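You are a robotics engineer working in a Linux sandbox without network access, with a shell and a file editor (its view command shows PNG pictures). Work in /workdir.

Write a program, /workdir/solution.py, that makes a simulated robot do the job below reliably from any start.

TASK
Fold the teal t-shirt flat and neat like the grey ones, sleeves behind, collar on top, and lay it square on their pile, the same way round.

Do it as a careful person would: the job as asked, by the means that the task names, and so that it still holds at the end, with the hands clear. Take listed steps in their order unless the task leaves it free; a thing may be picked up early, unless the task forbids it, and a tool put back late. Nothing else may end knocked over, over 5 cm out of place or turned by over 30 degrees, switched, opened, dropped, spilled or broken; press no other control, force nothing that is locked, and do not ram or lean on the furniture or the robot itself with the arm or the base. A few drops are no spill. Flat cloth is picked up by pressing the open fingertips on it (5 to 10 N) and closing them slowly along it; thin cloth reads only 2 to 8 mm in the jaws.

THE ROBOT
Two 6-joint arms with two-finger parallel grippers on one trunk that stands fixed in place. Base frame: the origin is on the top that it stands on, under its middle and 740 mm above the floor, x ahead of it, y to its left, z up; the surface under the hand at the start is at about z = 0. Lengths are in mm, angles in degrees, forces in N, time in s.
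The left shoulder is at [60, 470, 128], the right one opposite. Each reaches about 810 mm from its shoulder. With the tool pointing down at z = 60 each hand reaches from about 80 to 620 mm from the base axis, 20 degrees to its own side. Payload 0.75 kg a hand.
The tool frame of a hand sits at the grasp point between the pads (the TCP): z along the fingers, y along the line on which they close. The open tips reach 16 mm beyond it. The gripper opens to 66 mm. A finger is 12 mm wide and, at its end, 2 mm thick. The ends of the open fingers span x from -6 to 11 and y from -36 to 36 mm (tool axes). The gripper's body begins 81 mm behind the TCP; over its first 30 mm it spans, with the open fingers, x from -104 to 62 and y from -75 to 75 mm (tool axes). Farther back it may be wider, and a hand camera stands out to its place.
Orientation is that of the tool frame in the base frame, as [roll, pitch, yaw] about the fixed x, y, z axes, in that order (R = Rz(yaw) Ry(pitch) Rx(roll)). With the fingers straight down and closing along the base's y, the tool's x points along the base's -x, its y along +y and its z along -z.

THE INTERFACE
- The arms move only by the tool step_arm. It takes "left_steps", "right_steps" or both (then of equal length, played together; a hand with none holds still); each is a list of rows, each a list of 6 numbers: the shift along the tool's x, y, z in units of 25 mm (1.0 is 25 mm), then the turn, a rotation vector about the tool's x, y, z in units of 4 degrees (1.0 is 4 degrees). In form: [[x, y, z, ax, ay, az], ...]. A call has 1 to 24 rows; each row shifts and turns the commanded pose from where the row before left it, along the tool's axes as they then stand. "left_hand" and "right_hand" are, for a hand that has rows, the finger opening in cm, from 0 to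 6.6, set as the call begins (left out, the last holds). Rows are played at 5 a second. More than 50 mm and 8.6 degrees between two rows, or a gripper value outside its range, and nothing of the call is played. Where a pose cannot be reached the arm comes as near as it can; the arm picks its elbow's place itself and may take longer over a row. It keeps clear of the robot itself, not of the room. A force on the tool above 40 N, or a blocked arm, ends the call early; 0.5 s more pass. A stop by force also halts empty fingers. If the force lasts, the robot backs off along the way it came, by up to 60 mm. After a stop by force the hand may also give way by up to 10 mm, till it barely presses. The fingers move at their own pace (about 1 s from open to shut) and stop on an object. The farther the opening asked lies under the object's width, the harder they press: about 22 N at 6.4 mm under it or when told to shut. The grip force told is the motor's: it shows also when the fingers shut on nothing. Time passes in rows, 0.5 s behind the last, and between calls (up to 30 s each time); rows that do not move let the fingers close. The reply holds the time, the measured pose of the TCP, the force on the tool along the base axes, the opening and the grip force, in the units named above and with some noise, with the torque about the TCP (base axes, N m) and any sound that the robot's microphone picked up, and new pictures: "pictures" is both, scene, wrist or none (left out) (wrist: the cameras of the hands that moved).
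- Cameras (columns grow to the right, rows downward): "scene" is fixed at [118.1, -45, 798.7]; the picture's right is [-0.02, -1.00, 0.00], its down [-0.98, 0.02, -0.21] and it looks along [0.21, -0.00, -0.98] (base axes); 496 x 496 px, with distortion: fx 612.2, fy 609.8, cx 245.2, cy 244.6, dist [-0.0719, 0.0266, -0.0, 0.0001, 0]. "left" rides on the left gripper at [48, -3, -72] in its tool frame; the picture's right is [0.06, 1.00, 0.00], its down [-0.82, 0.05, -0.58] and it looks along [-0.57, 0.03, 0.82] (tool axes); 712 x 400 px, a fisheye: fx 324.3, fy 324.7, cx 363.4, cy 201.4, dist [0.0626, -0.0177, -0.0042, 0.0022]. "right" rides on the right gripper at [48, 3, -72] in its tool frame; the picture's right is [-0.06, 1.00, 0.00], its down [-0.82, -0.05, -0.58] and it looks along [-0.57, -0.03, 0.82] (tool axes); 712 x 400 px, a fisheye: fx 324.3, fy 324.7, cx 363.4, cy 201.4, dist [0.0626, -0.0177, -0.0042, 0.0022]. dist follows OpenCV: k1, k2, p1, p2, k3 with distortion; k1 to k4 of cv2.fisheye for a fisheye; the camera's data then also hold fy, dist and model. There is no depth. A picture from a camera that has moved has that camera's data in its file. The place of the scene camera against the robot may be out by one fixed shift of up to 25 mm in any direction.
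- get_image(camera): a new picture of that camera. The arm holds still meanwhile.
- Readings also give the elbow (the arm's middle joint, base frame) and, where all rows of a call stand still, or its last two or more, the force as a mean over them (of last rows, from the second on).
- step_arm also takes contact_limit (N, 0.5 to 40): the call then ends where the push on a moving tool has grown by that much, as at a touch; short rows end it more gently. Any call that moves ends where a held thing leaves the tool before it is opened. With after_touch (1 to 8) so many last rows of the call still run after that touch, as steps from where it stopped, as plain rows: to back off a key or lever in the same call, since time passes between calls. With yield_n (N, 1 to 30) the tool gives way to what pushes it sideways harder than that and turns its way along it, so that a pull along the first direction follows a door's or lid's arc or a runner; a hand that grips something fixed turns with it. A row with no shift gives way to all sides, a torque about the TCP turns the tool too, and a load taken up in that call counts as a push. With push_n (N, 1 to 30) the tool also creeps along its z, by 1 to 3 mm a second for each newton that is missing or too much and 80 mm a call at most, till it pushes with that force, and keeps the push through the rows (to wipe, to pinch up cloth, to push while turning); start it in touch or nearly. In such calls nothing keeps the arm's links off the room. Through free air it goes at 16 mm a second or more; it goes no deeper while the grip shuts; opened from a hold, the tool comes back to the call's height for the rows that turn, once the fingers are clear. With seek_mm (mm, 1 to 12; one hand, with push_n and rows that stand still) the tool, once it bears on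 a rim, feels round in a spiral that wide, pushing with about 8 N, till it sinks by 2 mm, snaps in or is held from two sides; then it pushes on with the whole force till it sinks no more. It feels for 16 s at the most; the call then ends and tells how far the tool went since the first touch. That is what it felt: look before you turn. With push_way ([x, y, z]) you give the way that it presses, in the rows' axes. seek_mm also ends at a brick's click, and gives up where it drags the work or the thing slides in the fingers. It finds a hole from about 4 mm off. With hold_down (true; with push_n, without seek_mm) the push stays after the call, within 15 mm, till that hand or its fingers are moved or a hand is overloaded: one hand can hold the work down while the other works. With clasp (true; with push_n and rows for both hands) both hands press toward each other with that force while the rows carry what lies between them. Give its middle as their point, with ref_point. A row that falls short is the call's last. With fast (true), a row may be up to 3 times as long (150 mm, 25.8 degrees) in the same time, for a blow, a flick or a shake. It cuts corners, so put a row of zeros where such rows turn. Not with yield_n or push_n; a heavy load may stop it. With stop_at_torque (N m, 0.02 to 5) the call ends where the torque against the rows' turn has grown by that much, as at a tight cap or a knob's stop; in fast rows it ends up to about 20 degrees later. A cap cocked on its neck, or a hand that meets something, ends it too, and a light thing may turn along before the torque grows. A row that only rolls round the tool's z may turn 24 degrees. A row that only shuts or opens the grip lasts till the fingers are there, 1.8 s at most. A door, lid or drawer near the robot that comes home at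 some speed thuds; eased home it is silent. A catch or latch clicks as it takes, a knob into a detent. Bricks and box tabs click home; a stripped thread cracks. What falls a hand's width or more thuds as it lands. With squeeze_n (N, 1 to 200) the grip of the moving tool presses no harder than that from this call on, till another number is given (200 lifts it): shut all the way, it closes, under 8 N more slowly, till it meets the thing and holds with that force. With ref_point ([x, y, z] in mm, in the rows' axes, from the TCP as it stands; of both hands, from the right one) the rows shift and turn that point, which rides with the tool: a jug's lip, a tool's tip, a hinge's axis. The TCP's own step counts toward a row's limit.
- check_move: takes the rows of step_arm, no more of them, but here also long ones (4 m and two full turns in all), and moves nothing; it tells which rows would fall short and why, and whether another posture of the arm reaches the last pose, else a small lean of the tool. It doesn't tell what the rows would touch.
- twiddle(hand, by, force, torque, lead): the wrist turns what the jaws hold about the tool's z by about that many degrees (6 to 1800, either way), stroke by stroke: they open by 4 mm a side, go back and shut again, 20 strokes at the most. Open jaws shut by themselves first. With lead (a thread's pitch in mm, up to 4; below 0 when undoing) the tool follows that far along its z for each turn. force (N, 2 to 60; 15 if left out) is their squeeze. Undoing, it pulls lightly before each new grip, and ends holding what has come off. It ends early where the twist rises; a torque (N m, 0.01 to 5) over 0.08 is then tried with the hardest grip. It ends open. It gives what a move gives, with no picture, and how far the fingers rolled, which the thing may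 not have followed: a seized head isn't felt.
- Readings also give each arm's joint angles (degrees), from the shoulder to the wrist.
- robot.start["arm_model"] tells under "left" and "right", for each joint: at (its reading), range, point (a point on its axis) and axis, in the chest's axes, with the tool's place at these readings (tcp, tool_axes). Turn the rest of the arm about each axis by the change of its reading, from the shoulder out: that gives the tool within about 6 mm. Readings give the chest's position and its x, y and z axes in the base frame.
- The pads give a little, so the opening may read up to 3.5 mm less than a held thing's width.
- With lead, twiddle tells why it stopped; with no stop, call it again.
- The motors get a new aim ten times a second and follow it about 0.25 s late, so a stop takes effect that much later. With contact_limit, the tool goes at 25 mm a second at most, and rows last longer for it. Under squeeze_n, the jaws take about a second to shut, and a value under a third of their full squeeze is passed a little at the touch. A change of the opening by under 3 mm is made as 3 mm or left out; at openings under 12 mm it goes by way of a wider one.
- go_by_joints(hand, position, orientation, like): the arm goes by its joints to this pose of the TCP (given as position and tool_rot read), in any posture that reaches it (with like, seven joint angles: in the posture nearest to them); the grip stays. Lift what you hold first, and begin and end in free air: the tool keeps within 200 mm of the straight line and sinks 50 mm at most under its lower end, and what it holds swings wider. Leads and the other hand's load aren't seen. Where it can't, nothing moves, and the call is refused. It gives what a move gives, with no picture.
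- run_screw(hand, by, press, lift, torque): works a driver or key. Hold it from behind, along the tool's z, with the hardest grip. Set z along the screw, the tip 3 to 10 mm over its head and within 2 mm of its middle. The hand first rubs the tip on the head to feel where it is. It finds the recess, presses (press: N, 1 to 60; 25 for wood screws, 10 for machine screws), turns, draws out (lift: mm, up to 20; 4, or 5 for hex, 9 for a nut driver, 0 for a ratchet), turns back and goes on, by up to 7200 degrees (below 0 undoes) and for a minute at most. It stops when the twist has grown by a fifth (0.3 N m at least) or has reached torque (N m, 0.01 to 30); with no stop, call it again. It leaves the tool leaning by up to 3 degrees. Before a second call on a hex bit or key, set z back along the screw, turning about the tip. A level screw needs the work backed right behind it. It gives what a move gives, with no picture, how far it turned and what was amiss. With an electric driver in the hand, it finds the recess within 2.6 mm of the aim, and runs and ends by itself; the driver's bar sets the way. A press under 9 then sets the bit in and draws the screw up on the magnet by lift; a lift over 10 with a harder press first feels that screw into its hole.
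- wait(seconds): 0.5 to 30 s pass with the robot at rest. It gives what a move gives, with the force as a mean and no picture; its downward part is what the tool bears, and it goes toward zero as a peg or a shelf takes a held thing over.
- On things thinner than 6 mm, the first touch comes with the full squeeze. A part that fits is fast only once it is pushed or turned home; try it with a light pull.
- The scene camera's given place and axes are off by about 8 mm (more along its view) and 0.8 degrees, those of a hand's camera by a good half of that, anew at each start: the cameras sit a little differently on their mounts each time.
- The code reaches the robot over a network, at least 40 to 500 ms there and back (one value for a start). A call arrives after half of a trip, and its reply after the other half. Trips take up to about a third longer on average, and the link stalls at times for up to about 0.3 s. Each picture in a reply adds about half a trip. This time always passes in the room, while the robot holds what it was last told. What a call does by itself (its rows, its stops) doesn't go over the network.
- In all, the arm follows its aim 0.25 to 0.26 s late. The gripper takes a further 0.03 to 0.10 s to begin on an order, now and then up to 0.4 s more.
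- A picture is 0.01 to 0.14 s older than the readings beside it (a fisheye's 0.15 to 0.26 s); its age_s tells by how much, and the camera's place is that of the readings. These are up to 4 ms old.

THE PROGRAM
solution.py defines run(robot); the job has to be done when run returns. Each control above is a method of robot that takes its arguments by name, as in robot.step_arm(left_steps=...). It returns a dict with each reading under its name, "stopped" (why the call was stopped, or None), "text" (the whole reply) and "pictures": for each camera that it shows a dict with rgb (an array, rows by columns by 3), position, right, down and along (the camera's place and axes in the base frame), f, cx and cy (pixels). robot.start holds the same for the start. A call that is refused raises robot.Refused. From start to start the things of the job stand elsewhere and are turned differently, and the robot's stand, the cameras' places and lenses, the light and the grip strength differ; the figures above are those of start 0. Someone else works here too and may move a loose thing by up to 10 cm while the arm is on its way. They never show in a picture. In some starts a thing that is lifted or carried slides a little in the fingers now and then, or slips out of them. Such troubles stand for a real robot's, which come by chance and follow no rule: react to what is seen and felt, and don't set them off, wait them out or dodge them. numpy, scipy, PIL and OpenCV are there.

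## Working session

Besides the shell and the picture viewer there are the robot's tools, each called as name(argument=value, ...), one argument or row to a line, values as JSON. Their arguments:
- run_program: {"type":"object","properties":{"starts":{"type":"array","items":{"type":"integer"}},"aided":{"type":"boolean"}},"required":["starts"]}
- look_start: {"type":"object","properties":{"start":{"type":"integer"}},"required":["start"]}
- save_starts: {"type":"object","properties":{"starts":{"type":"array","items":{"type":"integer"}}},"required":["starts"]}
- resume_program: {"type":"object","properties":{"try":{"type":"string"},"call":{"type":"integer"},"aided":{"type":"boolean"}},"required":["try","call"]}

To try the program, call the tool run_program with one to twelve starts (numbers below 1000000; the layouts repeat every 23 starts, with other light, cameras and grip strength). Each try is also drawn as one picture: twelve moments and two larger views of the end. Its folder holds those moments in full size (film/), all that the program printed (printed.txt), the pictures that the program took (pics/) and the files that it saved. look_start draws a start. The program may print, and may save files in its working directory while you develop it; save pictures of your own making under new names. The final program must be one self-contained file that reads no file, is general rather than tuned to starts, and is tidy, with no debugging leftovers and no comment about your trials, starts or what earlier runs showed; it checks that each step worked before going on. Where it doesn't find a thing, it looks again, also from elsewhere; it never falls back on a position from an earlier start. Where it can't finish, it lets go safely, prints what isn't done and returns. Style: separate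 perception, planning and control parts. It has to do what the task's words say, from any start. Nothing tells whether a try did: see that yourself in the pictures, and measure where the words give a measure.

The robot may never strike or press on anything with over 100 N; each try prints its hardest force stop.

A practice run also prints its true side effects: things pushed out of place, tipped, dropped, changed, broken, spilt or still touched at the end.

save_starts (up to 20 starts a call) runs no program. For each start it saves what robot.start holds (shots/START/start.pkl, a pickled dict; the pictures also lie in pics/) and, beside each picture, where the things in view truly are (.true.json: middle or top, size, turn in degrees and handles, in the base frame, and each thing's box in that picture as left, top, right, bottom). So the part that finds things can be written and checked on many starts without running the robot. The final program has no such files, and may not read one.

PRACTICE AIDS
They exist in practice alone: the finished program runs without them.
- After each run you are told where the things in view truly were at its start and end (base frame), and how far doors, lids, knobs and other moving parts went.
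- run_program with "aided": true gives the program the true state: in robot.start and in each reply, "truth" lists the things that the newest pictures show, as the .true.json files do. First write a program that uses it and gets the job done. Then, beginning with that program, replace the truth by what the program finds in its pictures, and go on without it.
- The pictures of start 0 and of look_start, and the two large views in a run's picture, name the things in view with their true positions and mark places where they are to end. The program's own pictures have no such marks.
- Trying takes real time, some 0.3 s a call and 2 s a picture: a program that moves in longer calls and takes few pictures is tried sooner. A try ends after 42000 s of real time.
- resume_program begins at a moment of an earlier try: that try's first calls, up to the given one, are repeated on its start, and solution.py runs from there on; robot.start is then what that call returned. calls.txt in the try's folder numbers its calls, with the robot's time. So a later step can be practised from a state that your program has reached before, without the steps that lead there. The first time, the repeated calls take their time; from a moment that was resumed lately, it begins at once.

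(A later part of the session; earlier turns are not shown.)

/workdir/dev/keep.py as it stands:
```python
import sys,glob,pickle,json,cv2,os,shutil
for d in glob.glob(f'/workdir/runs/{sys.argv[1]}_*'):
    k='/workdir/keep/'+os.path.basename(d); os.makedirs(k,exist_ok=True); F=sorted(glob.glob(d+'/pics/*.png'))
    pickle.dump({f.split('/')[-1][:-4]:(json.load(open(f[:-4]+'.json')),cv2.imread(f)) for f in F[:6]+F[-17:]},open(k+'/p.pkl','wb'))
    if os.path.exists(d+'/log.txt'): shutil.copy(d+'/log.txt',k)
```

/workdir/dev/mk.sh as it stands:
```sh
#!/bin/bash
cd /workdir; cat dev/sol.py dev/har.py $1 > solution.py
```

run_program(
  starts=[220,221,222,223,224,225,226,227,228,229,230,231],
  aided=false,
)

```text
start 220: the program ran to its end; ended at 171 s after 105 calls; force stops 0; side effects: none; picture: runs/060_start220/film.png
truly, at the start (base frame, mm): teal t-shirt middle [319.0, -33.0, 2.0], its own corners (two of the hem, then the upper outer ends) [[577.0, -217.0, 2.0], [580.0, 147.0, 3.0], [194.0, 242.0, 3.0], [190.0, -306.0, 3.0]], the middle of its top edge [95.0, -31.0, 2.0], 100% lying open; folded grey t-shirt middle [430.0, 408.0, 31.0], turned 91.0 degrees; folded grey t-shirt middle [422.0, 403.0, 10.0], turned 89.0 degrees
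truly, at the end (base frame, mm): teal t-shirt middle [434.0, 408.0, 54.0], its own corners (two of the hem, then the upper outer ends) [[358.0, 381.0, 54.0], [327.0, 446.0, 51.0], [380.0, 356.0, 58.0], [389.0, 466.0, 55.0]], the middle of its top edge [316.0, 399.0, 47.0], 26% lying open; folded grey t-shirt middle [436.0, 413.0, 31.0], turned 92.0 degrees; folded grey t-shirt middle [422.0, 404.0, 10.0], turned 89.0 degrees
The shirt is folded and lies on the pile.

start 221: the program ran to its end; ended at 326 s after 174 calls; force stops 0; side effects: none; picture: runs/060_start221/film.png
truly, at the start (base frame, mm): teal t-shirt middle [342.0, -54.0, 2.0], its own corners (two of the hem, then the upper outer ends) [[622.0, -204.0, 2.0], [578.0, 158.0, 3.0], [183.0, 203.0, 2.0], [249.0, -342.0, 3.0]], the middle of its top edge [120.0, -81.0, 2.0], 100% lying open; folded grey t-shirt middle [430.0, 358.0, 31.0], turned 91.0 degrees; folded grey t-shirt middle [422.0, 353.0, 10.0], turned 89.0 degrees
truly, at the end (base frame, mm): teal t-shirt middle [447.0, 354.0, 56.0], its own corners (two of the hem, then the upper outer ends) [[355.0, 308.0, 45.0], [345.0, 335.0, 49.0], [415.0, 302.0, 53.0], [391.0, 380.0, 52.0]], the middle of its top edge [311.0, 372.0, 42.0], 28% lying open; folded grey t-shirt middle [430.0, 358.0, 31.0], turned 91.0 degrees; folded grey t-shirt middle [422.0, 353.0, 10.0], turned 89.0 degrees
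The shirt is folded and lies on the pile.

start 222: the program ran to its end; ended at 177 s after 103 calls; force stops 0; side effects: none; picture: runs/060_start222/film.png
truly, at the start (base frame, mm): teal t-shirt middle [295.0, -73.0, 2.0], its own corners (two of the hem, then the upper outer ends) [[590.0, -190.0, 2.0], [506.0, 164.0, 3.0], [108.0, 164.0, 3.0], [235.0, -369.0, 3.0]], the middle of its top edge [77.0, -125.0, 2.0], 100% lying open; folded grey t-shirt middle [430.0, 408.0, 31.0], turned 91.0 degrees; folded grey t-shirt middle [422.0, 403.0, 10.0], turned 89.0 degrees
truly, at the end (base frame, mm): teal t-shirt middle [434.0, 413.0, 55.0], its own corners (two of the hem, then the upper outer ends) [[367.0, 394.0, 62.0], [356.0, 457.0, 50.0], [389.0, 366.0, 61.0], [389.0, 469.0, 55.0]], the middle of its top edge [317.0, 409.0, 43.0], 26% lying open; folded grey t-shirt middle [434.0, 411.0, 31.0], turned 91.0 degrees; folded grey t-shirt middle [422.0, 403.0, 10.0], turned 89.0 degrees
The shirt is folded and lies on the pile.

start 223: the program ran to its end; ended at 181 s after 95 calls; force stops 0; side effects: none; picture: runs/060_start223/film.png
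truly, at the start (base frame, mm): teal t-shirt middle [336.0, -10.0, 2.0], its own corners (two of the hem, then the upper outer ends) [[602.0, -184.0, 2.0], [589.0, 180.0, 3.0], [200.0, 260.0, 3.0], [218.0, -289.0, 3.0]], the middle of its top edge [112.0, -18.0, 2.0], 100% lying open; folded grey t-shirt middle [430.0, 458.0, 31.0], turned 91.0 degrees; folded grey t-shirt middle [422.0, 453.0, 10.0], turned 89.0 degrees
truly, at the end (base frame, mm): teal t-shirt middle [433.0, 459.0, 55.0], its own corners (two of the hem, then the upper outer ends) [[368.0, 450.0, 54.0], [365.0, 490.0, 54.0], [383.0, 405.0, 53.0], [386.0, 506.0, 55.0]], the middle of its top edge [315.0, 449.0, 42.0], 26% lying open; folded grey t-shirt middle [431.0, 458.0, 31.0], turned 91.0 degrees; folded grey t-shirt middle [422.0, 453.0, 10.0], turned 89.0 degrees
The shirt is folded and lies on the pile.

start 224: the program ran to its end; ended at 226 s after 104 calls; force stops 0; side effects: none; picture: runs/060_start224/film.png
truly, at the start (base frame, mm): teal t-shirt middle [304.0, -27.0, 2.0], its own corners (two of the hem, then the upper outer ends) [[555.0, -220.0, 2.0], [571.0, 144.0, 3.0], [189.0, 253.0, 3.0], [165.0, -295.0, 3.0]], the middle of its top edge [80.0, -17.0, 2.0], 100% lying open; folded grey t-shirt middle [430.0, 458.0, 31.0], turned 91.0 degrees; folded grey t-shirt middle [422.0, 453.0, 10.0], turned 89.0 degrees
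truly, at the end (base frame, mm): teal t-shirt middle [425.0, 454.0, 55.0], its own corners (two of the hem, then the upper outer ends) [[315.0, 414.0, 51.0], [319.0, 460.0, 52.0], [375.0, 410.0, 51.0], [382.0, 513.0, 58.0]], the middle of its top edge [309.0, 468.0, 59.0], 27% lying open; folded grey t-shirt middle [431.0, 458.0, 31.0], turned 91.0 degrees; folded grey t-shirt middle [422.0, 453.0, 10.0], turned 89.0 degrees
The shirt is folded and lies on the pile.

start 225: the program ran to its end; ended at 171 s after 99 calls; force stops 0; side effects: none; picture: runs/060_start225/film.png
truly, at the start (base frame, mm): teal t-shirt middle [316.0, -45.0, 2.0], its own corners (two of the hem, then the upper outer ends) [[591.0, -203.0, 2.0], [558.0, 160.0, 3.0], [165.0, 217.0, 3.0], [215.0, -330.0, 3.0]], the middle of its top edge [93.0, -65.0, 2.0], 100% lying open; folded grey t-shirt middle [430.0, 408.0, 31.0], turned 91.0 degrees; folded grey t-shirt middle [422.0, 403.0, 10.0], turned 89.0 degrees
truly, at the end (base frame, mm): teal t-shirt middle [428.0, 414.0, 54.0], its own corners (two of the hem, then the upper outer ends) [[374.0, 401.0, 53.0], [314.0, 455.0, 51.0], [391.0, 366.0, 51.0], [379.0, 458.0, 54.0]], the middle of its top edge [312.0, 411.0, 49.0], 26% lying open; folded grey t-shirt middle [431.0, 408.0, 31.0], turned 91.0 degrees; folded grey t-shirt middle [422.0, 403.0, 10.0], turned 89.0 degrees
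The shirt is folded and lies on the pile.

start 226: the program ran to its end; ended at 173 s after 105 calls; force stops 0; side effects: none; picture: runs/060_start226/film.png
truly, at the start (base frame, mm): teal t-shirt middle [287.0, 52.0, 2.0], its own corners (two of the hem, then the upper outer ends) [[572.0, -88.0, 2.0], [515.0, 273.0, 3.0], [119.0, 302.0, 3.0], [205.0, -239.0, 3.0]], the middle of its top edge [66.0, 16.0, 2.0], 100% lying open; folded grey t-shirt middle [430.0, 508.0, 31.0], turned 91.0 degrees; folded grey t-shirt middle [422.0, 503.0, 10.0], turned 89.0 degrees
truly, at the end (base frame, mm): teal t-shirt middle [448.0, 522.0, 57.0], its own corners (two of the hem, then the upper outer ends) [[391.0, 500.0, 58.0], [381.0, 570.0, 58.0], [392.0, 472.0, 66.0], [386.0, 565.0, 64.0]], the middle of its top edge [322.0, 528.0, 34.0], 27% lying open; folded grey t-shirt middle [448.0, 526.0, 31.0], turned 89.0 degrees; folded grey t-shirt middle [427.0, 511.0, 10.0], turned 87.0 degrees
The shirt is folded and lies on the pile.

start 227: the program ran to its end; ended at 163 s after 105 calls; force stops 0; side effects: none; picture: runs/060_start227/film.png
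truly, at the start (base frame, mm): teal t-shirt middle [310.0, -43.0, 2.0], its own corners (two of the hem, then the upper outer ends) [[591.0, -191.0, 2.0], [544.0, 171.0, 3.0], [149.0, 213.0, 3.0], [220.0, -332.0, 3.0]], the middle of its top edge [88.0, -72.0, 2.0], 100% lying open; folded grey t-shirt middle [380.0, 408.0, 31.0], turned 91.0 degrees; folded grey t-shirt middle [372.0, 403.0, 10.0], turned 89.0 degrees
truly, at the end (base frame, mm): teal t-shirt middle [389.0, 398.0, 54.0], its own corners (two of the hem, then the upper outer ends) [[351.0, 355.0, 51.0], [276.0, 399.0, 52.0], [342.0, 359.0, 58.0], [344.0, 444.0, 55.0]], the middle of its top edge [275.0, 393.0, 55.0], 26% lying open; folded grey t-shirt middle [381.0, 408.0, 31.0], turned 91.0 degrees; folded grey t-shirt middle [372.0, 403.0, 10.0], turned 89.0 degrees
The shirt is folded and lies on the pile.

start 228: the program ran to its end; ended at 202 s after 103 calls; force stops 0; side effects: none; picture: runs/060_start228/film.png
truly, at the start (base frame, mm): teal t-shirt middle [294.0, -77.0, 2.0], its own corners (two of the hem, then the upper outer ends) [[601.0, -155.0, 2.0], [471.0, 186.0, 3.0], [77.0, 134.0, 3.0], [273.0, -379.0, 3.0]], the middle of its top edge [84.0, -157.0, 2.0], 100% lying open; folded grey t-shirt middle [430.0, 408.0, 31.0], turned 91.0 degrees; folded grey t-shirt middle [422.0, 403.0, 10.0], turned 89.0 degrees
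truly, at the end (base frame, mm): teal t-shirt middle [441.0, 413.0, 56.0], its own corners (two of the hem, then the upper outer ends) [[379.0, 407.0, 56.0], [369.0, 448.0, 64.0], [384.0, 372.0, 58.0], [399.0, 470.0, 59.0]], the middle of its top edge [329.0, 420.0, 49.0], 26% lying open; folded grey t-shirt middle [440.0, 415.0, 31.0], turned 90.0 degrees; folded grey t-shirt middle [424.0, 405.0, 10.0], turned 88.0 degrees
The shirt is folded and lies on the pile.

start 229: the program ran to its end; ended at 178 s after 99 calls; force stops 0; side effects: none; picture: runs/060_start229/film.png
truly, at the start (base frame, mm): teal t-shirt middle [294.0, 77.0, 2.0], its own corners (two of the hem, then the upper outer ends) [[582.0, -57.0, 2.0], [518.0, 302.0, 3.0], [121.0, 325.0, 3.0], [217.0, -215.0, 3.0]], the middle of its top edge [74.0, 38.0, 2.0], 100% lying open; folded grey t-shirt middle [430.0, 508.0, 31.0], turned 91.0 degrees; folded grey t-shirt middle [422.0, 503.0, 10.0], turned 89.0 degrees
truly, at the end (base frame, mm): teal t-shirt middle [431.0, 520.0, 56.0], its own corners (two of the hem, then the upper outer ends) [[399.0, 496.0, 54.0], [368.0, 553.0, 54.0], [373.0, 476.0, 65.0], [395.0, 582.0, 55.0]], the middle of its top edge [315.0, 521.0, 48.0], 26% lying open; folded grey t-shirt middle [437.0, 513.0, 31.0], turned 90.0 degrees; folded grey t-shirt middle [422.0, 504.0, 10.0], turned 88.0 degrees
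The shirt is folded and lies on the pile.

start 230: the program ran to its end; ended at 159 s after 95 calls; force stops 0; side effects: none; picture: runs/060_start230/film.png
truly, at the start (base frame, mm): teal t-shirt middle [317.0, -9.0, 2.0], its own corners (two of the hem, then the upper outer ends) [[592.0, -167.0, 2.0], [559.0, 196.0, 3.0], [166.0, 253.0, 3.0], [216.0, -294.0, 3.0]], the middle of its top edge [94.0, -29.0, 2.0], 100% lying open; folded grey t-shirt middle [430.0, 408.0, 31.0], turned 91.0 degrees; folded grey t-shirt middle [422.0, 403.0, 10.0], turned 89.0 degrees
truly, at the end (base frame, mm): teal t-shirt middle [435.0, 411.0, 54.0], its own corners (two of the hem, then the upper outer ends) [[328.0, 393.0, 52.0], [323.0, 432.0, 52.0], [393.0, 363.0, 51.0], [378.0, 461.0, 55.0]], the middle of its top edge [317.0, 416.0, 52.0], 27% lying open; folded grey t-shirt middle [431.0, 408.0, 31.0], turned 91.0 degrees; folded grey t-shirt middle [422.0, 403.0, 10.0], turned 89.0 degrees
The shirt is folded and lies on the pile.

start 231: the program ran to its end; ended at 164 s after 97 calls; force stops 0; side effects: none; picture: runs/060_start231/film.png
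truly, at the start (base frame, mm): teal t-shirt middle [304.0, -76.0, 2.0], its own corners (two of the hem, then the upper outer ends) [[555.0, -270.0, 2.0], [572.0, 95.0, 3.0], [190.0, 204.0, 3.0], [165.0, -344.0, 3.0]], the middle of its top edge [80.0, -65.0, 2.0], 100% lying open; folded grey t-shirt middle [430.0, 408.0, 31.0], turned 91.0 degrees; folded grey t-shirt middle [422.0, 403.0, 10.0], turned 89.0 degrees
truly, at the end (base frame, mm): teal t-shirt middle [440.0, 411.0, 54.0], its own corners (two of the hem, then the upper outer ends) [[377.0, 393.0, 52.0], [388.0, 446.0, 53.0], [396.0, 361.0, 51.0], [407.0, 469.0, 55.0]], the middle of its top edge [326.0, 414.0, 48.0], 26% lying open; folded grey t-shirt middle [435.0, 411.0, 31.0], turned 91.0 degrees; folded grey t-shirt middle [422.0, 403.0, 10.0], turned 89.0 degrees
The shirt is folded and lies on the pile.
```

```bash
cd /workdir && cp solution.py dev/sol_060.py; python3 dev/keep.py 060; python3 dev/ev2.py 060
```

```text
060    220 near   7 far  14 left   3 right   3 254x219 turn  4 | near  108 -111 far  110  -99 | out  5  3 | drag  0 ok
060    221 near   0 far  17 left  10 right  13 260x234 turn  2 | near  111 -107 far  114 -104 | out  3 13 | drag  0 ok
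060    222 near   4 far   6 left   9 right  -4 249x216 turn  1 | near  113 -103 far  115  -90 | out  4  1 | drag  0 ok
060    223 near   3 far   5 left   1 right  -6 252x210 turn  0 | near  108 -101 far   99  -94 | out  4  6 | drag  0 ok
060    224 near  14 far  -5 left   9 right  11 252x236 turn  0 | near  116 -118 far  101 -101 | out 11 10 | drag  0 ok
060    225 near  10 far  -2 left   6 right   0 252x222 turn  0 | near  114 -107 far  113  -95 | out  5  4 | drag  0 ok
060    226 near  -8 far  24 left  21 right -11 256x223 turn -3 | near  129  -92 far  116  -93 | out  5  4 | drag  0 ok
060    227 near  -1 far   3 left   2 right  19 246x237 turn  0 | near  110 -127 far  107 -113 | out  6  5 | drag  0 ok
060    228 near  -4 far   8 left  19 right  -6 248x227 turn  0 | near  126 -101 far  105  -95 | out  9  6 | drag  0 ok
060    229 near   3 far   2 left  16 right -19 248x211 turn  0 | near  123  -88 far  114  -86 | out  5  3 | drag  0 ok
060    230 near   3 far   8 left  10 right   2 254x228 turn  0 | near  118 -110 far  111 -101 | out  4  5 | drag  0 ok
060    231 near  -4 far  13 left   7 right  -1 250x221 turn  4 | near  115 -106 far  110  -94 | out  6  8 | drag  0 ok
mean [   2.    8.   10.    0.  252.  224.    1.  116. -106.  110.  -97.    6.
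    6.] 
sd   [ 6.  8.  6. 11.  4.  9.  2.  7. 10.  5.  7.  2.  3.]
```

View /workdir/tmp/o.png

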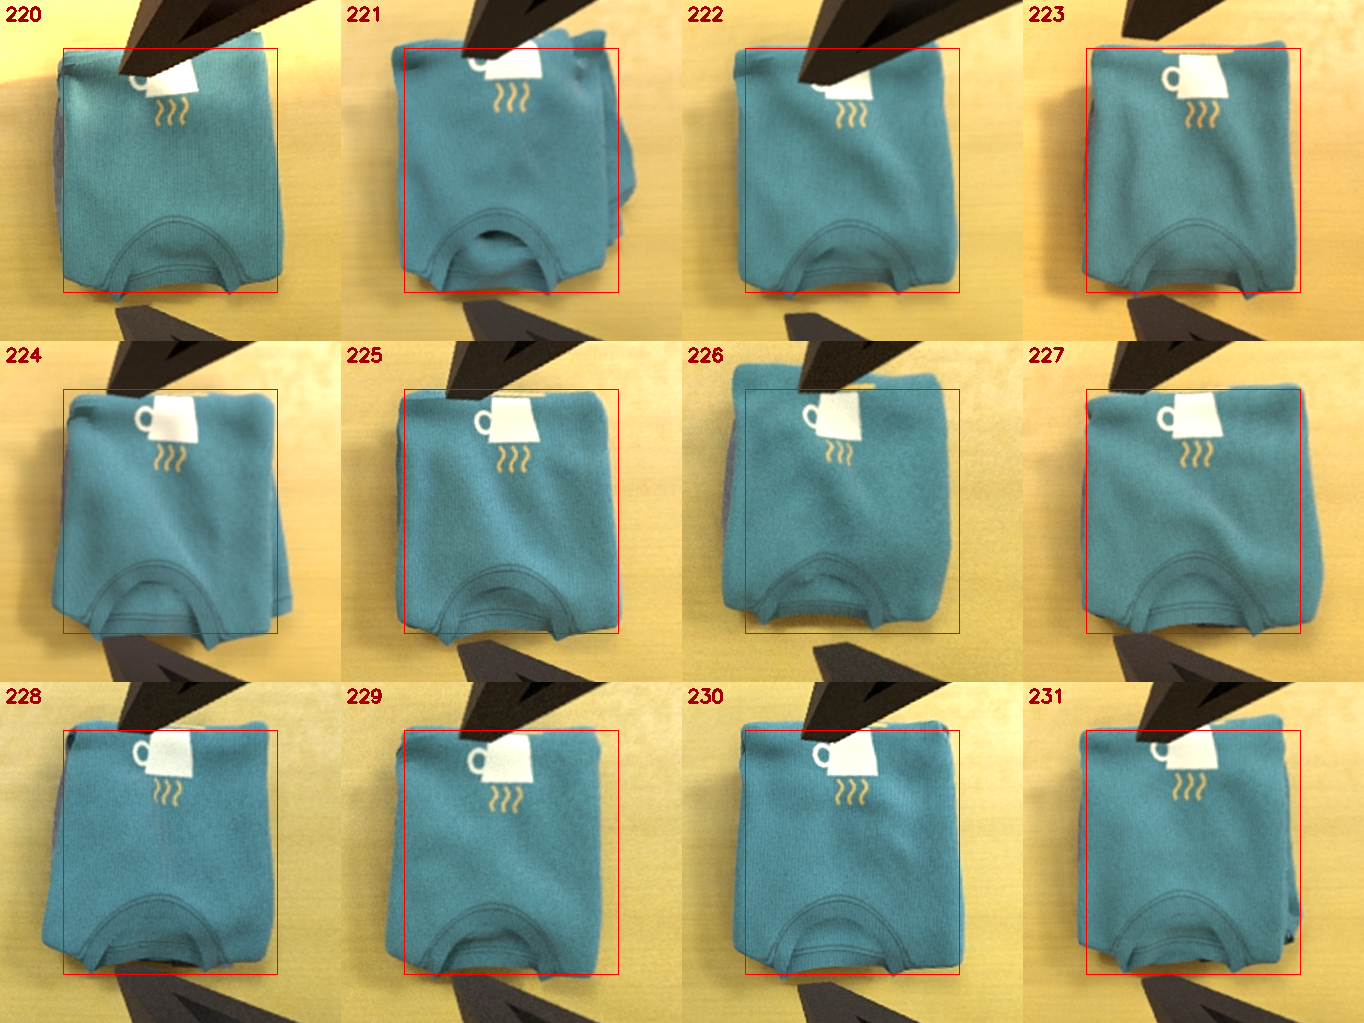

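```bash
cd /workdir && cat >> tmp/slab.txt <<E
060 220 6 5 1
060 222 4 3 0
060 223 1 0 0
060 224 1 0 0
060 225 1 0 0
060 226 18 18 -2
060 227 1 0 0
060 228 10 7 -1
060 229 7 5 -1
060 230 1 0 0
060 231 5 3 0
E
python3 dev/ev2.py 060; ls runs/060_start221 runs/060_start221/pics | tr '\n' ' ' | sed 's/[0-9]*_[a-z]*.json //g'; cut -c1-130 runs/060_start221/calls.txt | head -20
```

```text
060    220 near  12 far   7 left  -2 right   6 255x219 turn  3 | near  104 -114 far  104 -103 | out  4  2 | drag  7 ok
060    221 near   0 far  17 left  10 right  13 260x234 turn  2 | near  111 -107 far  114 -104 | out  3 13 | drag  0 ok
060    222 near   8 far   2 left   6 right  -2 248x216 turn  1 | near  110 -105 far  112  -92 | out  4  1 | drag  5 ok
060    223 near   4 far   4 left   1 right  -6 252x210 turn  0 | near  107 -101 far  100  -94 | out  4  6 | drag  1 ok
060    224 near  15 far  -6 left   9 right  11 252x236 turn  0 | near  116 -117 far  101 -101 | out 11 10 | drag  1 ok
060    225 near  11 far  -3 left   6 right   0 252x222 turn  0 | near  114 -107 far  113  -95 | out  5  3 | drag  1 ok
060    226 near   8 far   5 left   0 right   9 257x223 turn -1 | near  107 -116 far  100 -110 | out  5  4 | drag 25 ok
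060    227 near   0 far   2 left   2 right  19 246x237 turn  0 | near  110 -127 far  107 -113 | out  6  5 | drag  1 ok
060    228 near   7 far  -2 left  10 right   1 248x227 turn  0 | near  116 -109 far   98 -101 | out  9  5 | drag 12 ok
060    229 near   9 far  -5 left   9 right -13 248x211 turn  0 | near  116  -94 far  110  -90 | out  5  2 | drag  8 ok
060    230 near   4 far   7 left  10 right   2 254x228 turn  0 | near  118 -110 far  111 -101 | out  4  5 | drag  1 ok
060    231 near   1 far   9 left   3 right   1 249x221 turn  4 | near  111 -109 far  108  -96 | out  5  8 | drag  5 ok
mean [   7.    3.    6.    4.  252.  224.    1.  112. -110.  106. -100.    6.
    6.] 
sd   [5. 6. 4. 9. 4. 9. 2. 4. 8. 5. 7. 2. 3.]
runs/060_start221: calls.txt film film.png pics printed.txt solution.py  runs/060_start221/pics: 000_left.png 000_right.png 000_scene.png 002_left.png 003_right.png 006_scene.png 008_right.png 011_right.png 016_left.png 017_right.png 033_scene.png 035_right.png 038_right.png 043_left.png 044_right.png 055_left.png 065_left.png 076_left.png 088_scene.png 089_scene.png 091_left.png 095_right.png 097_right.png 102_left.png 103_right.png 105_left.png 106_right.png 109_left.png 110_right.png 120_left.png 130_left.png 143_scene.png 145_left.png 147_left.png 149_left.png 152_left.png 155_left.png 156_right.png 160_right.png 162_right.png 166_left.png 167_right.png 176_left.png 178_right.png 187_left.png 188_right.png 202_right.png 204_left.png 209_left.png 1 1.3 s step_arm
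2 1.6 s get_image
3 2.2 s get_image
4 5.0 s step_arm
5 5.4 s get_image
6 10.1 s step_arm
7 10.4 s get_image
8 12.1 s step_arm
9 12.4 s get_image
10 13.8 s step_arm
11 16.0 s step_arm
12 19.7 s step_arm
13 20.0 s get_image
14 20.6 s get_image
15 22.3 s step_arm
16 23.3 s step_arm
17 25.4 s step_arm
18 29.0 s step_arm
19 30.6 s step_arm
20 35.8 s step_arm
```

View /workdir/runs/060_start221/film.png

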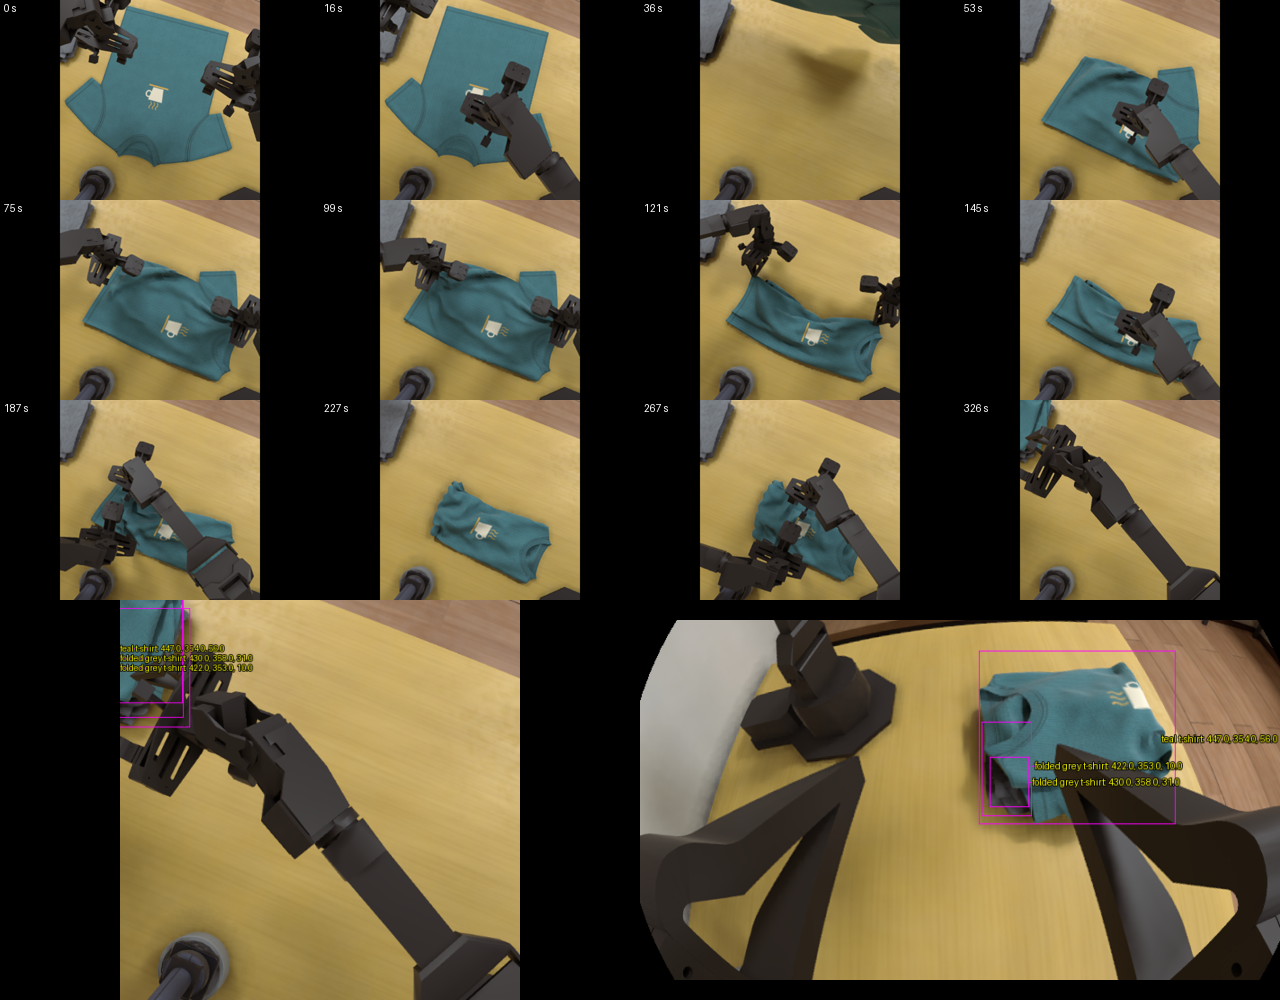

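```bash
cd /workdir && python3 - <<'E'
import cv2,numpy as np
d='runs/060_start221/pics/'
L=[cv2.resize(cv2.imread(d+f'{n}_left.png'),(445,250)) for n in ('043','055','065','076','102','109','120','130','166')]
S=[cv2.resize(cv2.imread(d+f'{n}_scene.png'),(445,445)) for n in ('033','088','143')]
cv2.imwrite('tmp/a.png',np.vstack([np.hstack(L[i:i+3]) for i in (0,3,6)]+[np.hstack(S)]))
E
dev/mk.sh; : > tmp/queue.txt
```

```text
(no output)
```

View /workdir/tmp/a.png

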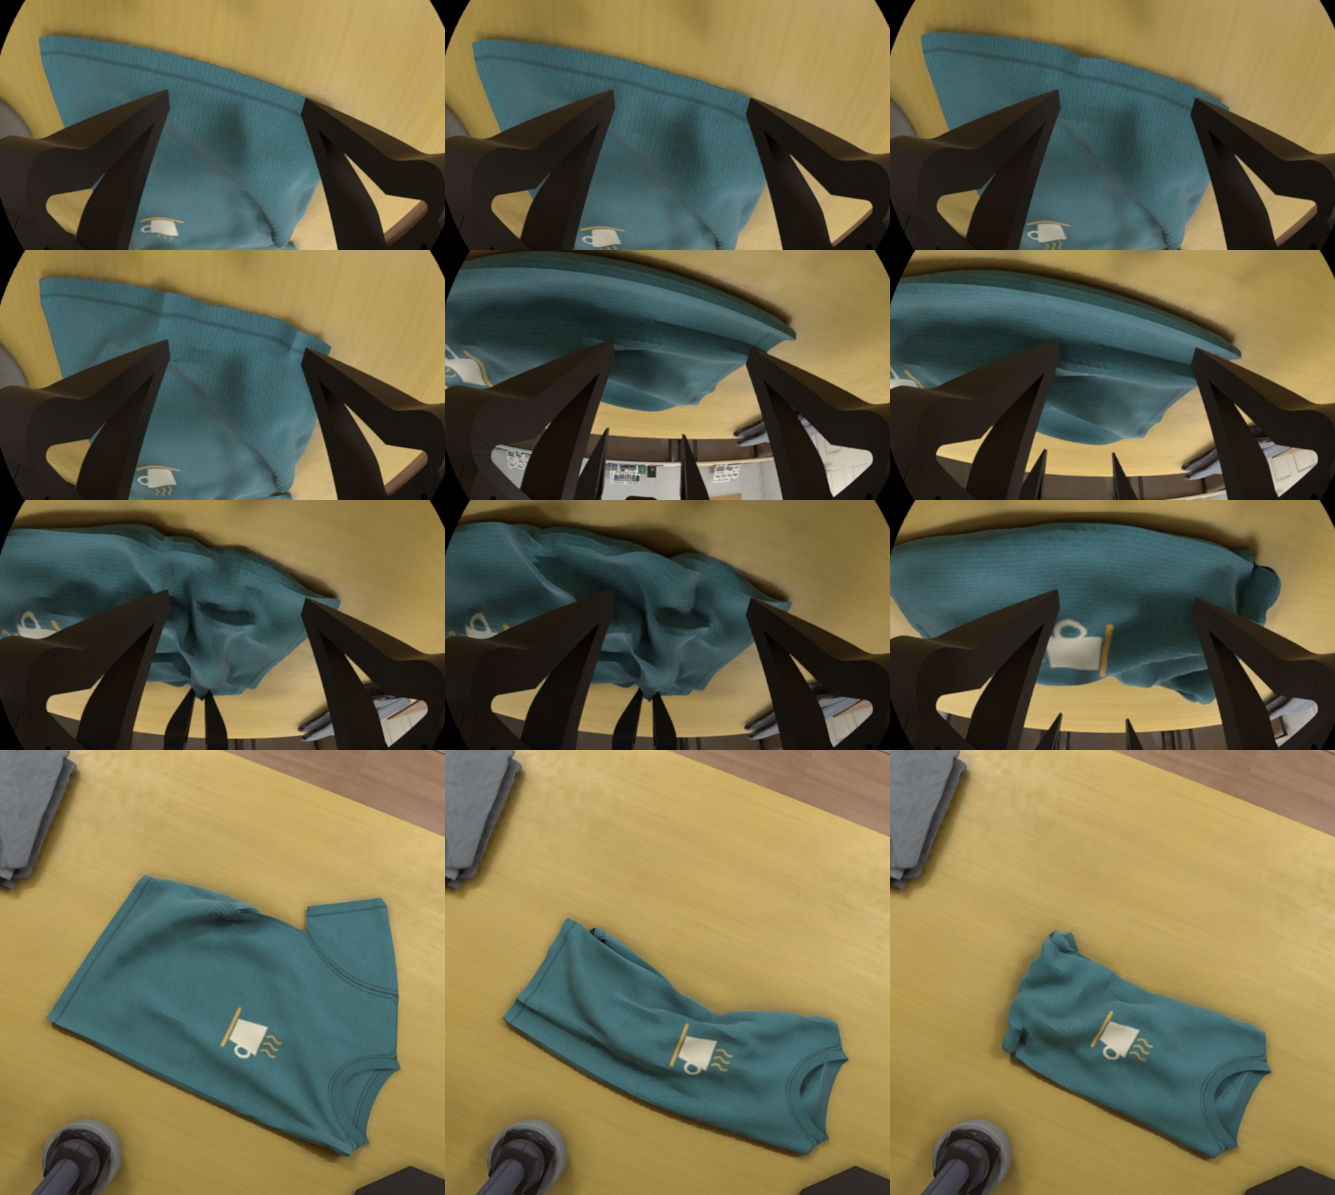

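run_program(
  starts=[221,216],
  aided=true,
)

```text
start 221: the program ran to its end; ended at 200 s after 105 calls; force stops 0; side effects: none; picture: runs/061_start221/film.png
truly, at the start (base frame, mm): teal t-shirt middle [342.0, -54.0, 2.0], its own corners (two of the hem, then the upper outer ends) [[622.0, -204.0, 2.0], [578.0, 158.0, 3.0], [183.0, 203.0, 2.0], [249.0, -342.0, 3.0]], the middle of its top edge [120.0, -81.0, 2.0], 100% lying open; folded grey t-shirt middle [430.0, 358.0, 31.0], turned 91.0 degrees; folded grey t-shirt middle [422.0, 353.0, 10.0], turned 89.0 degrees
truly, at the end (base frame, mm): teal t-shirt middle [438.0, 363.0, 54.0], its own corners (two of the hem, then the upper outer ends) [[392.0, 327.0, 56.0], [360.0, 401.0, 50.0], [401.0, 315.0, 54.0], [399.0, 403.0, 54.0]], the middle of its top edge [330.0, 369.0, 47.0], 27% lying open; folded grey t-shirt middle [431.0, 359.0, 31.0], turned 91.0 degrees; folded grey t-shirt middle [422.0, 353.0, 10.0], turned 89.0 degrees
The shirt is folded and lies on the pile.

start 216: the program ran to its end; ended at 202 s after 119 calls; force stops 0; side effects: none; picture: runs/061_start216/film.png
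truly, at the start (base frame, mm): teal t-shirt middle [307.0, -28.0, 2.0], its own corners (two of the hem, then the upper outer ends) [[571.0, -204.0, 2.0], [562.0, 161.0, 3.0], [173.0, 243.0, 3.0], [187.0, -306.0, 3.0]], the middle of its top edge [83.0, -34.0, 2.0], 100% lying open; folded grey t-shirt middle [430.0, 458.0, 31.0], turned 91.0 degrees; folded grey t-shirt middle [422.0, 453.0, 10.0], turned 89.0 degrees
truly, at the end (base frame, mm): teal t-shirt middle [433.0, 457.0, 53.0], its own corners (two of the hem, then the upper outer ends) [[308.0, 425.0, 50.0], [354.0, 481.0, 60.0], [390.0, 412.0, 51.0], [386.0, 504.0, 55.0]], the middle of its top edge [324.0, 464.0, 51.0], 27% lying open; folded grey t-shirt middle [431.0, 458.0, 31.0], turned 91.0 degrees; folded grey t-shirt middle [422.0, 453.0, 10.0], turned 89.0 degrees
The shirt is folded and lies on the pile.
```

```bash
cd /workdir && cp dev/sol.py solution.py; python3 dev/keep.py 061; python3 dev/ev2.py 061; grep -E 'pinch|stroke|take_hold' runs/061_start221/log.txt | sed 's/ rt=[0-9]*//; s/ gf=[0-9.-]*//g' | cut -c1-210
```

```text
061    216 near   5 far   5 left   9 right   2 249x227 turn -2 | near  117 -110 far  102 -104 | out  5  6 | drag  1 ok
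061    221 near   0 far  14 left  10 right   4 250x226 turn  2 | near  115 -112 far  118  -98 | out  2  4 | drag  1 ok
mean [   2.   10.   10.    4.  250.  227.    0.  116. -111.  110. -101.    4.
    6.] 
sd   [2. 4. 0. 1. 0. 1. 2. 1. 1. 8. 3. 1. 1.]
[10] take_hold/rise 2 t=14.0 | r [339 -68  95] F=[ 1  0 -3] gap=65.9 sl=-2.2 M=-0.07
[11] make/take_hold 6 t=16.1 | l [399 168 201] F=[-4  2 -2] gap=65.9 sl=-0.7 M=-0.07 | r [ 253 -137  196] F=[2 4 1] gap=65.9 sl=-1.1 M=-0.08
[15] take_hold/pinch 2 t=22.2 | l [568  63  20] F=[-1  1  1] gap=41.9 sl=-0.2 M=0.06 | r [142  12  18] F=[0 1 2] gap=41.9 sl=-0.6 M=0.08
[16] pinch/settle 1 t=23.2 | l [568  63  10] F=[ 1 -1  2] gap=41.9 sl=-0.0 M=0.10 | r [146  12   8] F=[ 0 -2  1] gap=41.9 sl=-1.0 M=0.09
[17] take_hold/pinch 6 t=25.3 | l [572  60   8] F=[-7  5 10] gap=42.2 sl=0.3 M=0.28 | r [147  16   0] F=[ 0 -1 16] gap=42.2 sl=-0.1 M=0.47
[18] pinch/stroke 6 t=28.9 | l [578  62   7] F=[ 4 -4 12] gap=3.5 sl=0.5 M=0.07 | r [150  17   0] F=[ 1  2 11] gap=3.5 sl=0.5 M=0.03
[19] make/take_hold 3 t=30.3 | l [558  48  30] F=[ 6 -7  0] gap=3.5 sl=2.9 M=0.06 | r [148  -9  45] F=[1 6 0] gap=3.5 sl=-1.5 M=-0.09
[30] take_hold/rise 2 t=55.2 | r [ 257 -160  104] F=[ 0  0 -3] gap=65.9 sl=-1.9 M=-0.06
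[31] make/take_hold 12 t=58.6 | l [319 104 100] F=[-3  3 -1] gap=65.9 sl=-0.4 M=-0.04 | r [ 336 -333  104] F=[4 2 0] gap=65.9 sl=0.9 M=-0.05
[35] take_hold/pinch 2 t=62.7 | l [320 103  21] F=[0 0 1] gap=42.9 sl=-0.2 M=0.01 | r [ 333 -335   28] F=[1 1 2] gap=42.2 sl=-0.0 M=-0.06
[36] pinch/settle 2 t=63.9 | l [328 102   7] F=[-1  3  0] gap=42.9 sl=-0.6 M=0.03 | r [ 334 -331    8] F=[1 0 2] gap=41.9 sl=0.1 M=-0.10
[37] take_hold/pinch 6 t=66.5 | l [332  97   1] F=[-3  4 15] gap=41.9 sl=0.1 M=-0.23 | r [ 336 -330    1] F=[-2  0 15] gap=41.9 sl=-0.6 M=0.01
[38] pinch/stroke 6 t=70.2 | l [335  98   0] F=[ 1  0 10] gap=2.6 sl=0.3 M=0.07 | r [ 335 -329    1] F=[ 0  1 12] gap=3.8 sl=-0.3 M=-0.11
[39] make/take_hold 3 t=71.6 | l [304 100  46] F=[ 2 -3 -2] gap=2.6 sl=-0.7 M=-0.05 | r [ 307 -335   53] F=[ 0  0 -2] gap=3.8 sl=1.1 M=0.09
[49] take_hold/rise 2 t=91.1 | r [ 259 -163  105] F=[ 0  0 -2] gap=65.6 sl=-1.7 M=-0.07
[50] make/take_hold 9 t=93.8 | l [159  23  92] F=[-1  4 -1] gap=65.9 sl=0.6 M=0.11 | r [318  16  93] F=[-4 -6 -1] gap=65.6 sl=1.9 M=0.09
[54] take_hold/pinch 2 t=98.1 | l [156  18  29] F=[ 1 -2  2] gap=62.1 sl=0.1 M=-0.09 | r [318  16  28] F=[0 0 2] gap=61.4 sl=-0.7 M=0.09
[55] pinch/settle 2 t=99.3 | l [160  18  14] F=[0 0 1] gap=62.1 sl=0.1 M=-0.10 | r [320  19  13] F=[1 0 2] gap=61.4 sl=-0.7 M=0.09
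[56] take_hold/pinch 6 t=101.3 | l [162  14   6] F=[-1  1 11] gap=61.8 sl=-0.8 M=0.07 | r [321  20   2] F=[ 1  2 16] gap=61.8 sl=-0.2 M=0.60
[57] pinch/stroke 6 t=105.6 | l [165  12   6] F=[ 0 -3 12] gap=7.0 sl=-1.3 M=-0.03 | r [323  21   1] F=[ 0  0 12] gap=7.0 sl=0.4 M=0.08
[58] make/take_hold 2 t=107.3 | l [160   9  33] F=[ 0  0 -2] gap=6.4 sl=1.7 M=0.10 | r [316  -2  33] F=[ 3  6 -2] gap=6.7 sl=-1.6 M=-0.08
[82] take_hold/rise 2 t=151.5 | r [ 262 -135  105] F=[ 0  0 -2] gap=65.6 sl=-2.1 M=-0.13
[83] make/take_hold 13 t=155.0 | l [163 -98  90] F=[-1  7 -1] gap=65.9 sl=-7.0 M=-0.14 | r [ 326 -110   93] F=[-3 -4 -2] gap=65.6 sl=-1.1 M=-0.13
[87] take_hold/pinch 2 t=159.1 | l [ 159 -101   24] F=[-1  7  0] gap=62.1 sl=-0.1 M=-0.04 | r [ 326 -113   29] F=[1 1 2] gap=61.8 sl=-0.5 M=0.07
[88] pinch/settle 2 t=160.3 | l [ 159 -112   13] F=[-1  9  0] gap=62.1 sl=0.2 M=0.10 | r [ 325 -108   13] F=[0 0 1] gap=61.8 sl=-0.6 M=0.04
[89] take_hold/pinch 6 t=162.4 | l [ 162 -116    6] F=[-1 -1 14] gap=61.8 sl=-1.0 M=-0.14 | r [ 327 -107    3] F=[-1 -1 16] gap=62.1 sl=-0.3 M=0.52
[90] pinch/stroke 6 t=166.8 | l [ 164 -118    6] F=[-1  1 11] gap=6.7 sl=-1.5 M=-0.02 | r [ 327 -105    2] F=[ 2  2 13] gap=6.1 sl=0.2 M=0.10
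[91] make/take_hold 2 t=168.1 | l [ 163 -103   30] F=[ 1 -9 -1] gap=6.7 sl=-0.6 M=0.11 | r [ 321 -110   35] F=[ 0  0 -2] gap=6.1 sl=-2.1 M=-0.04
```

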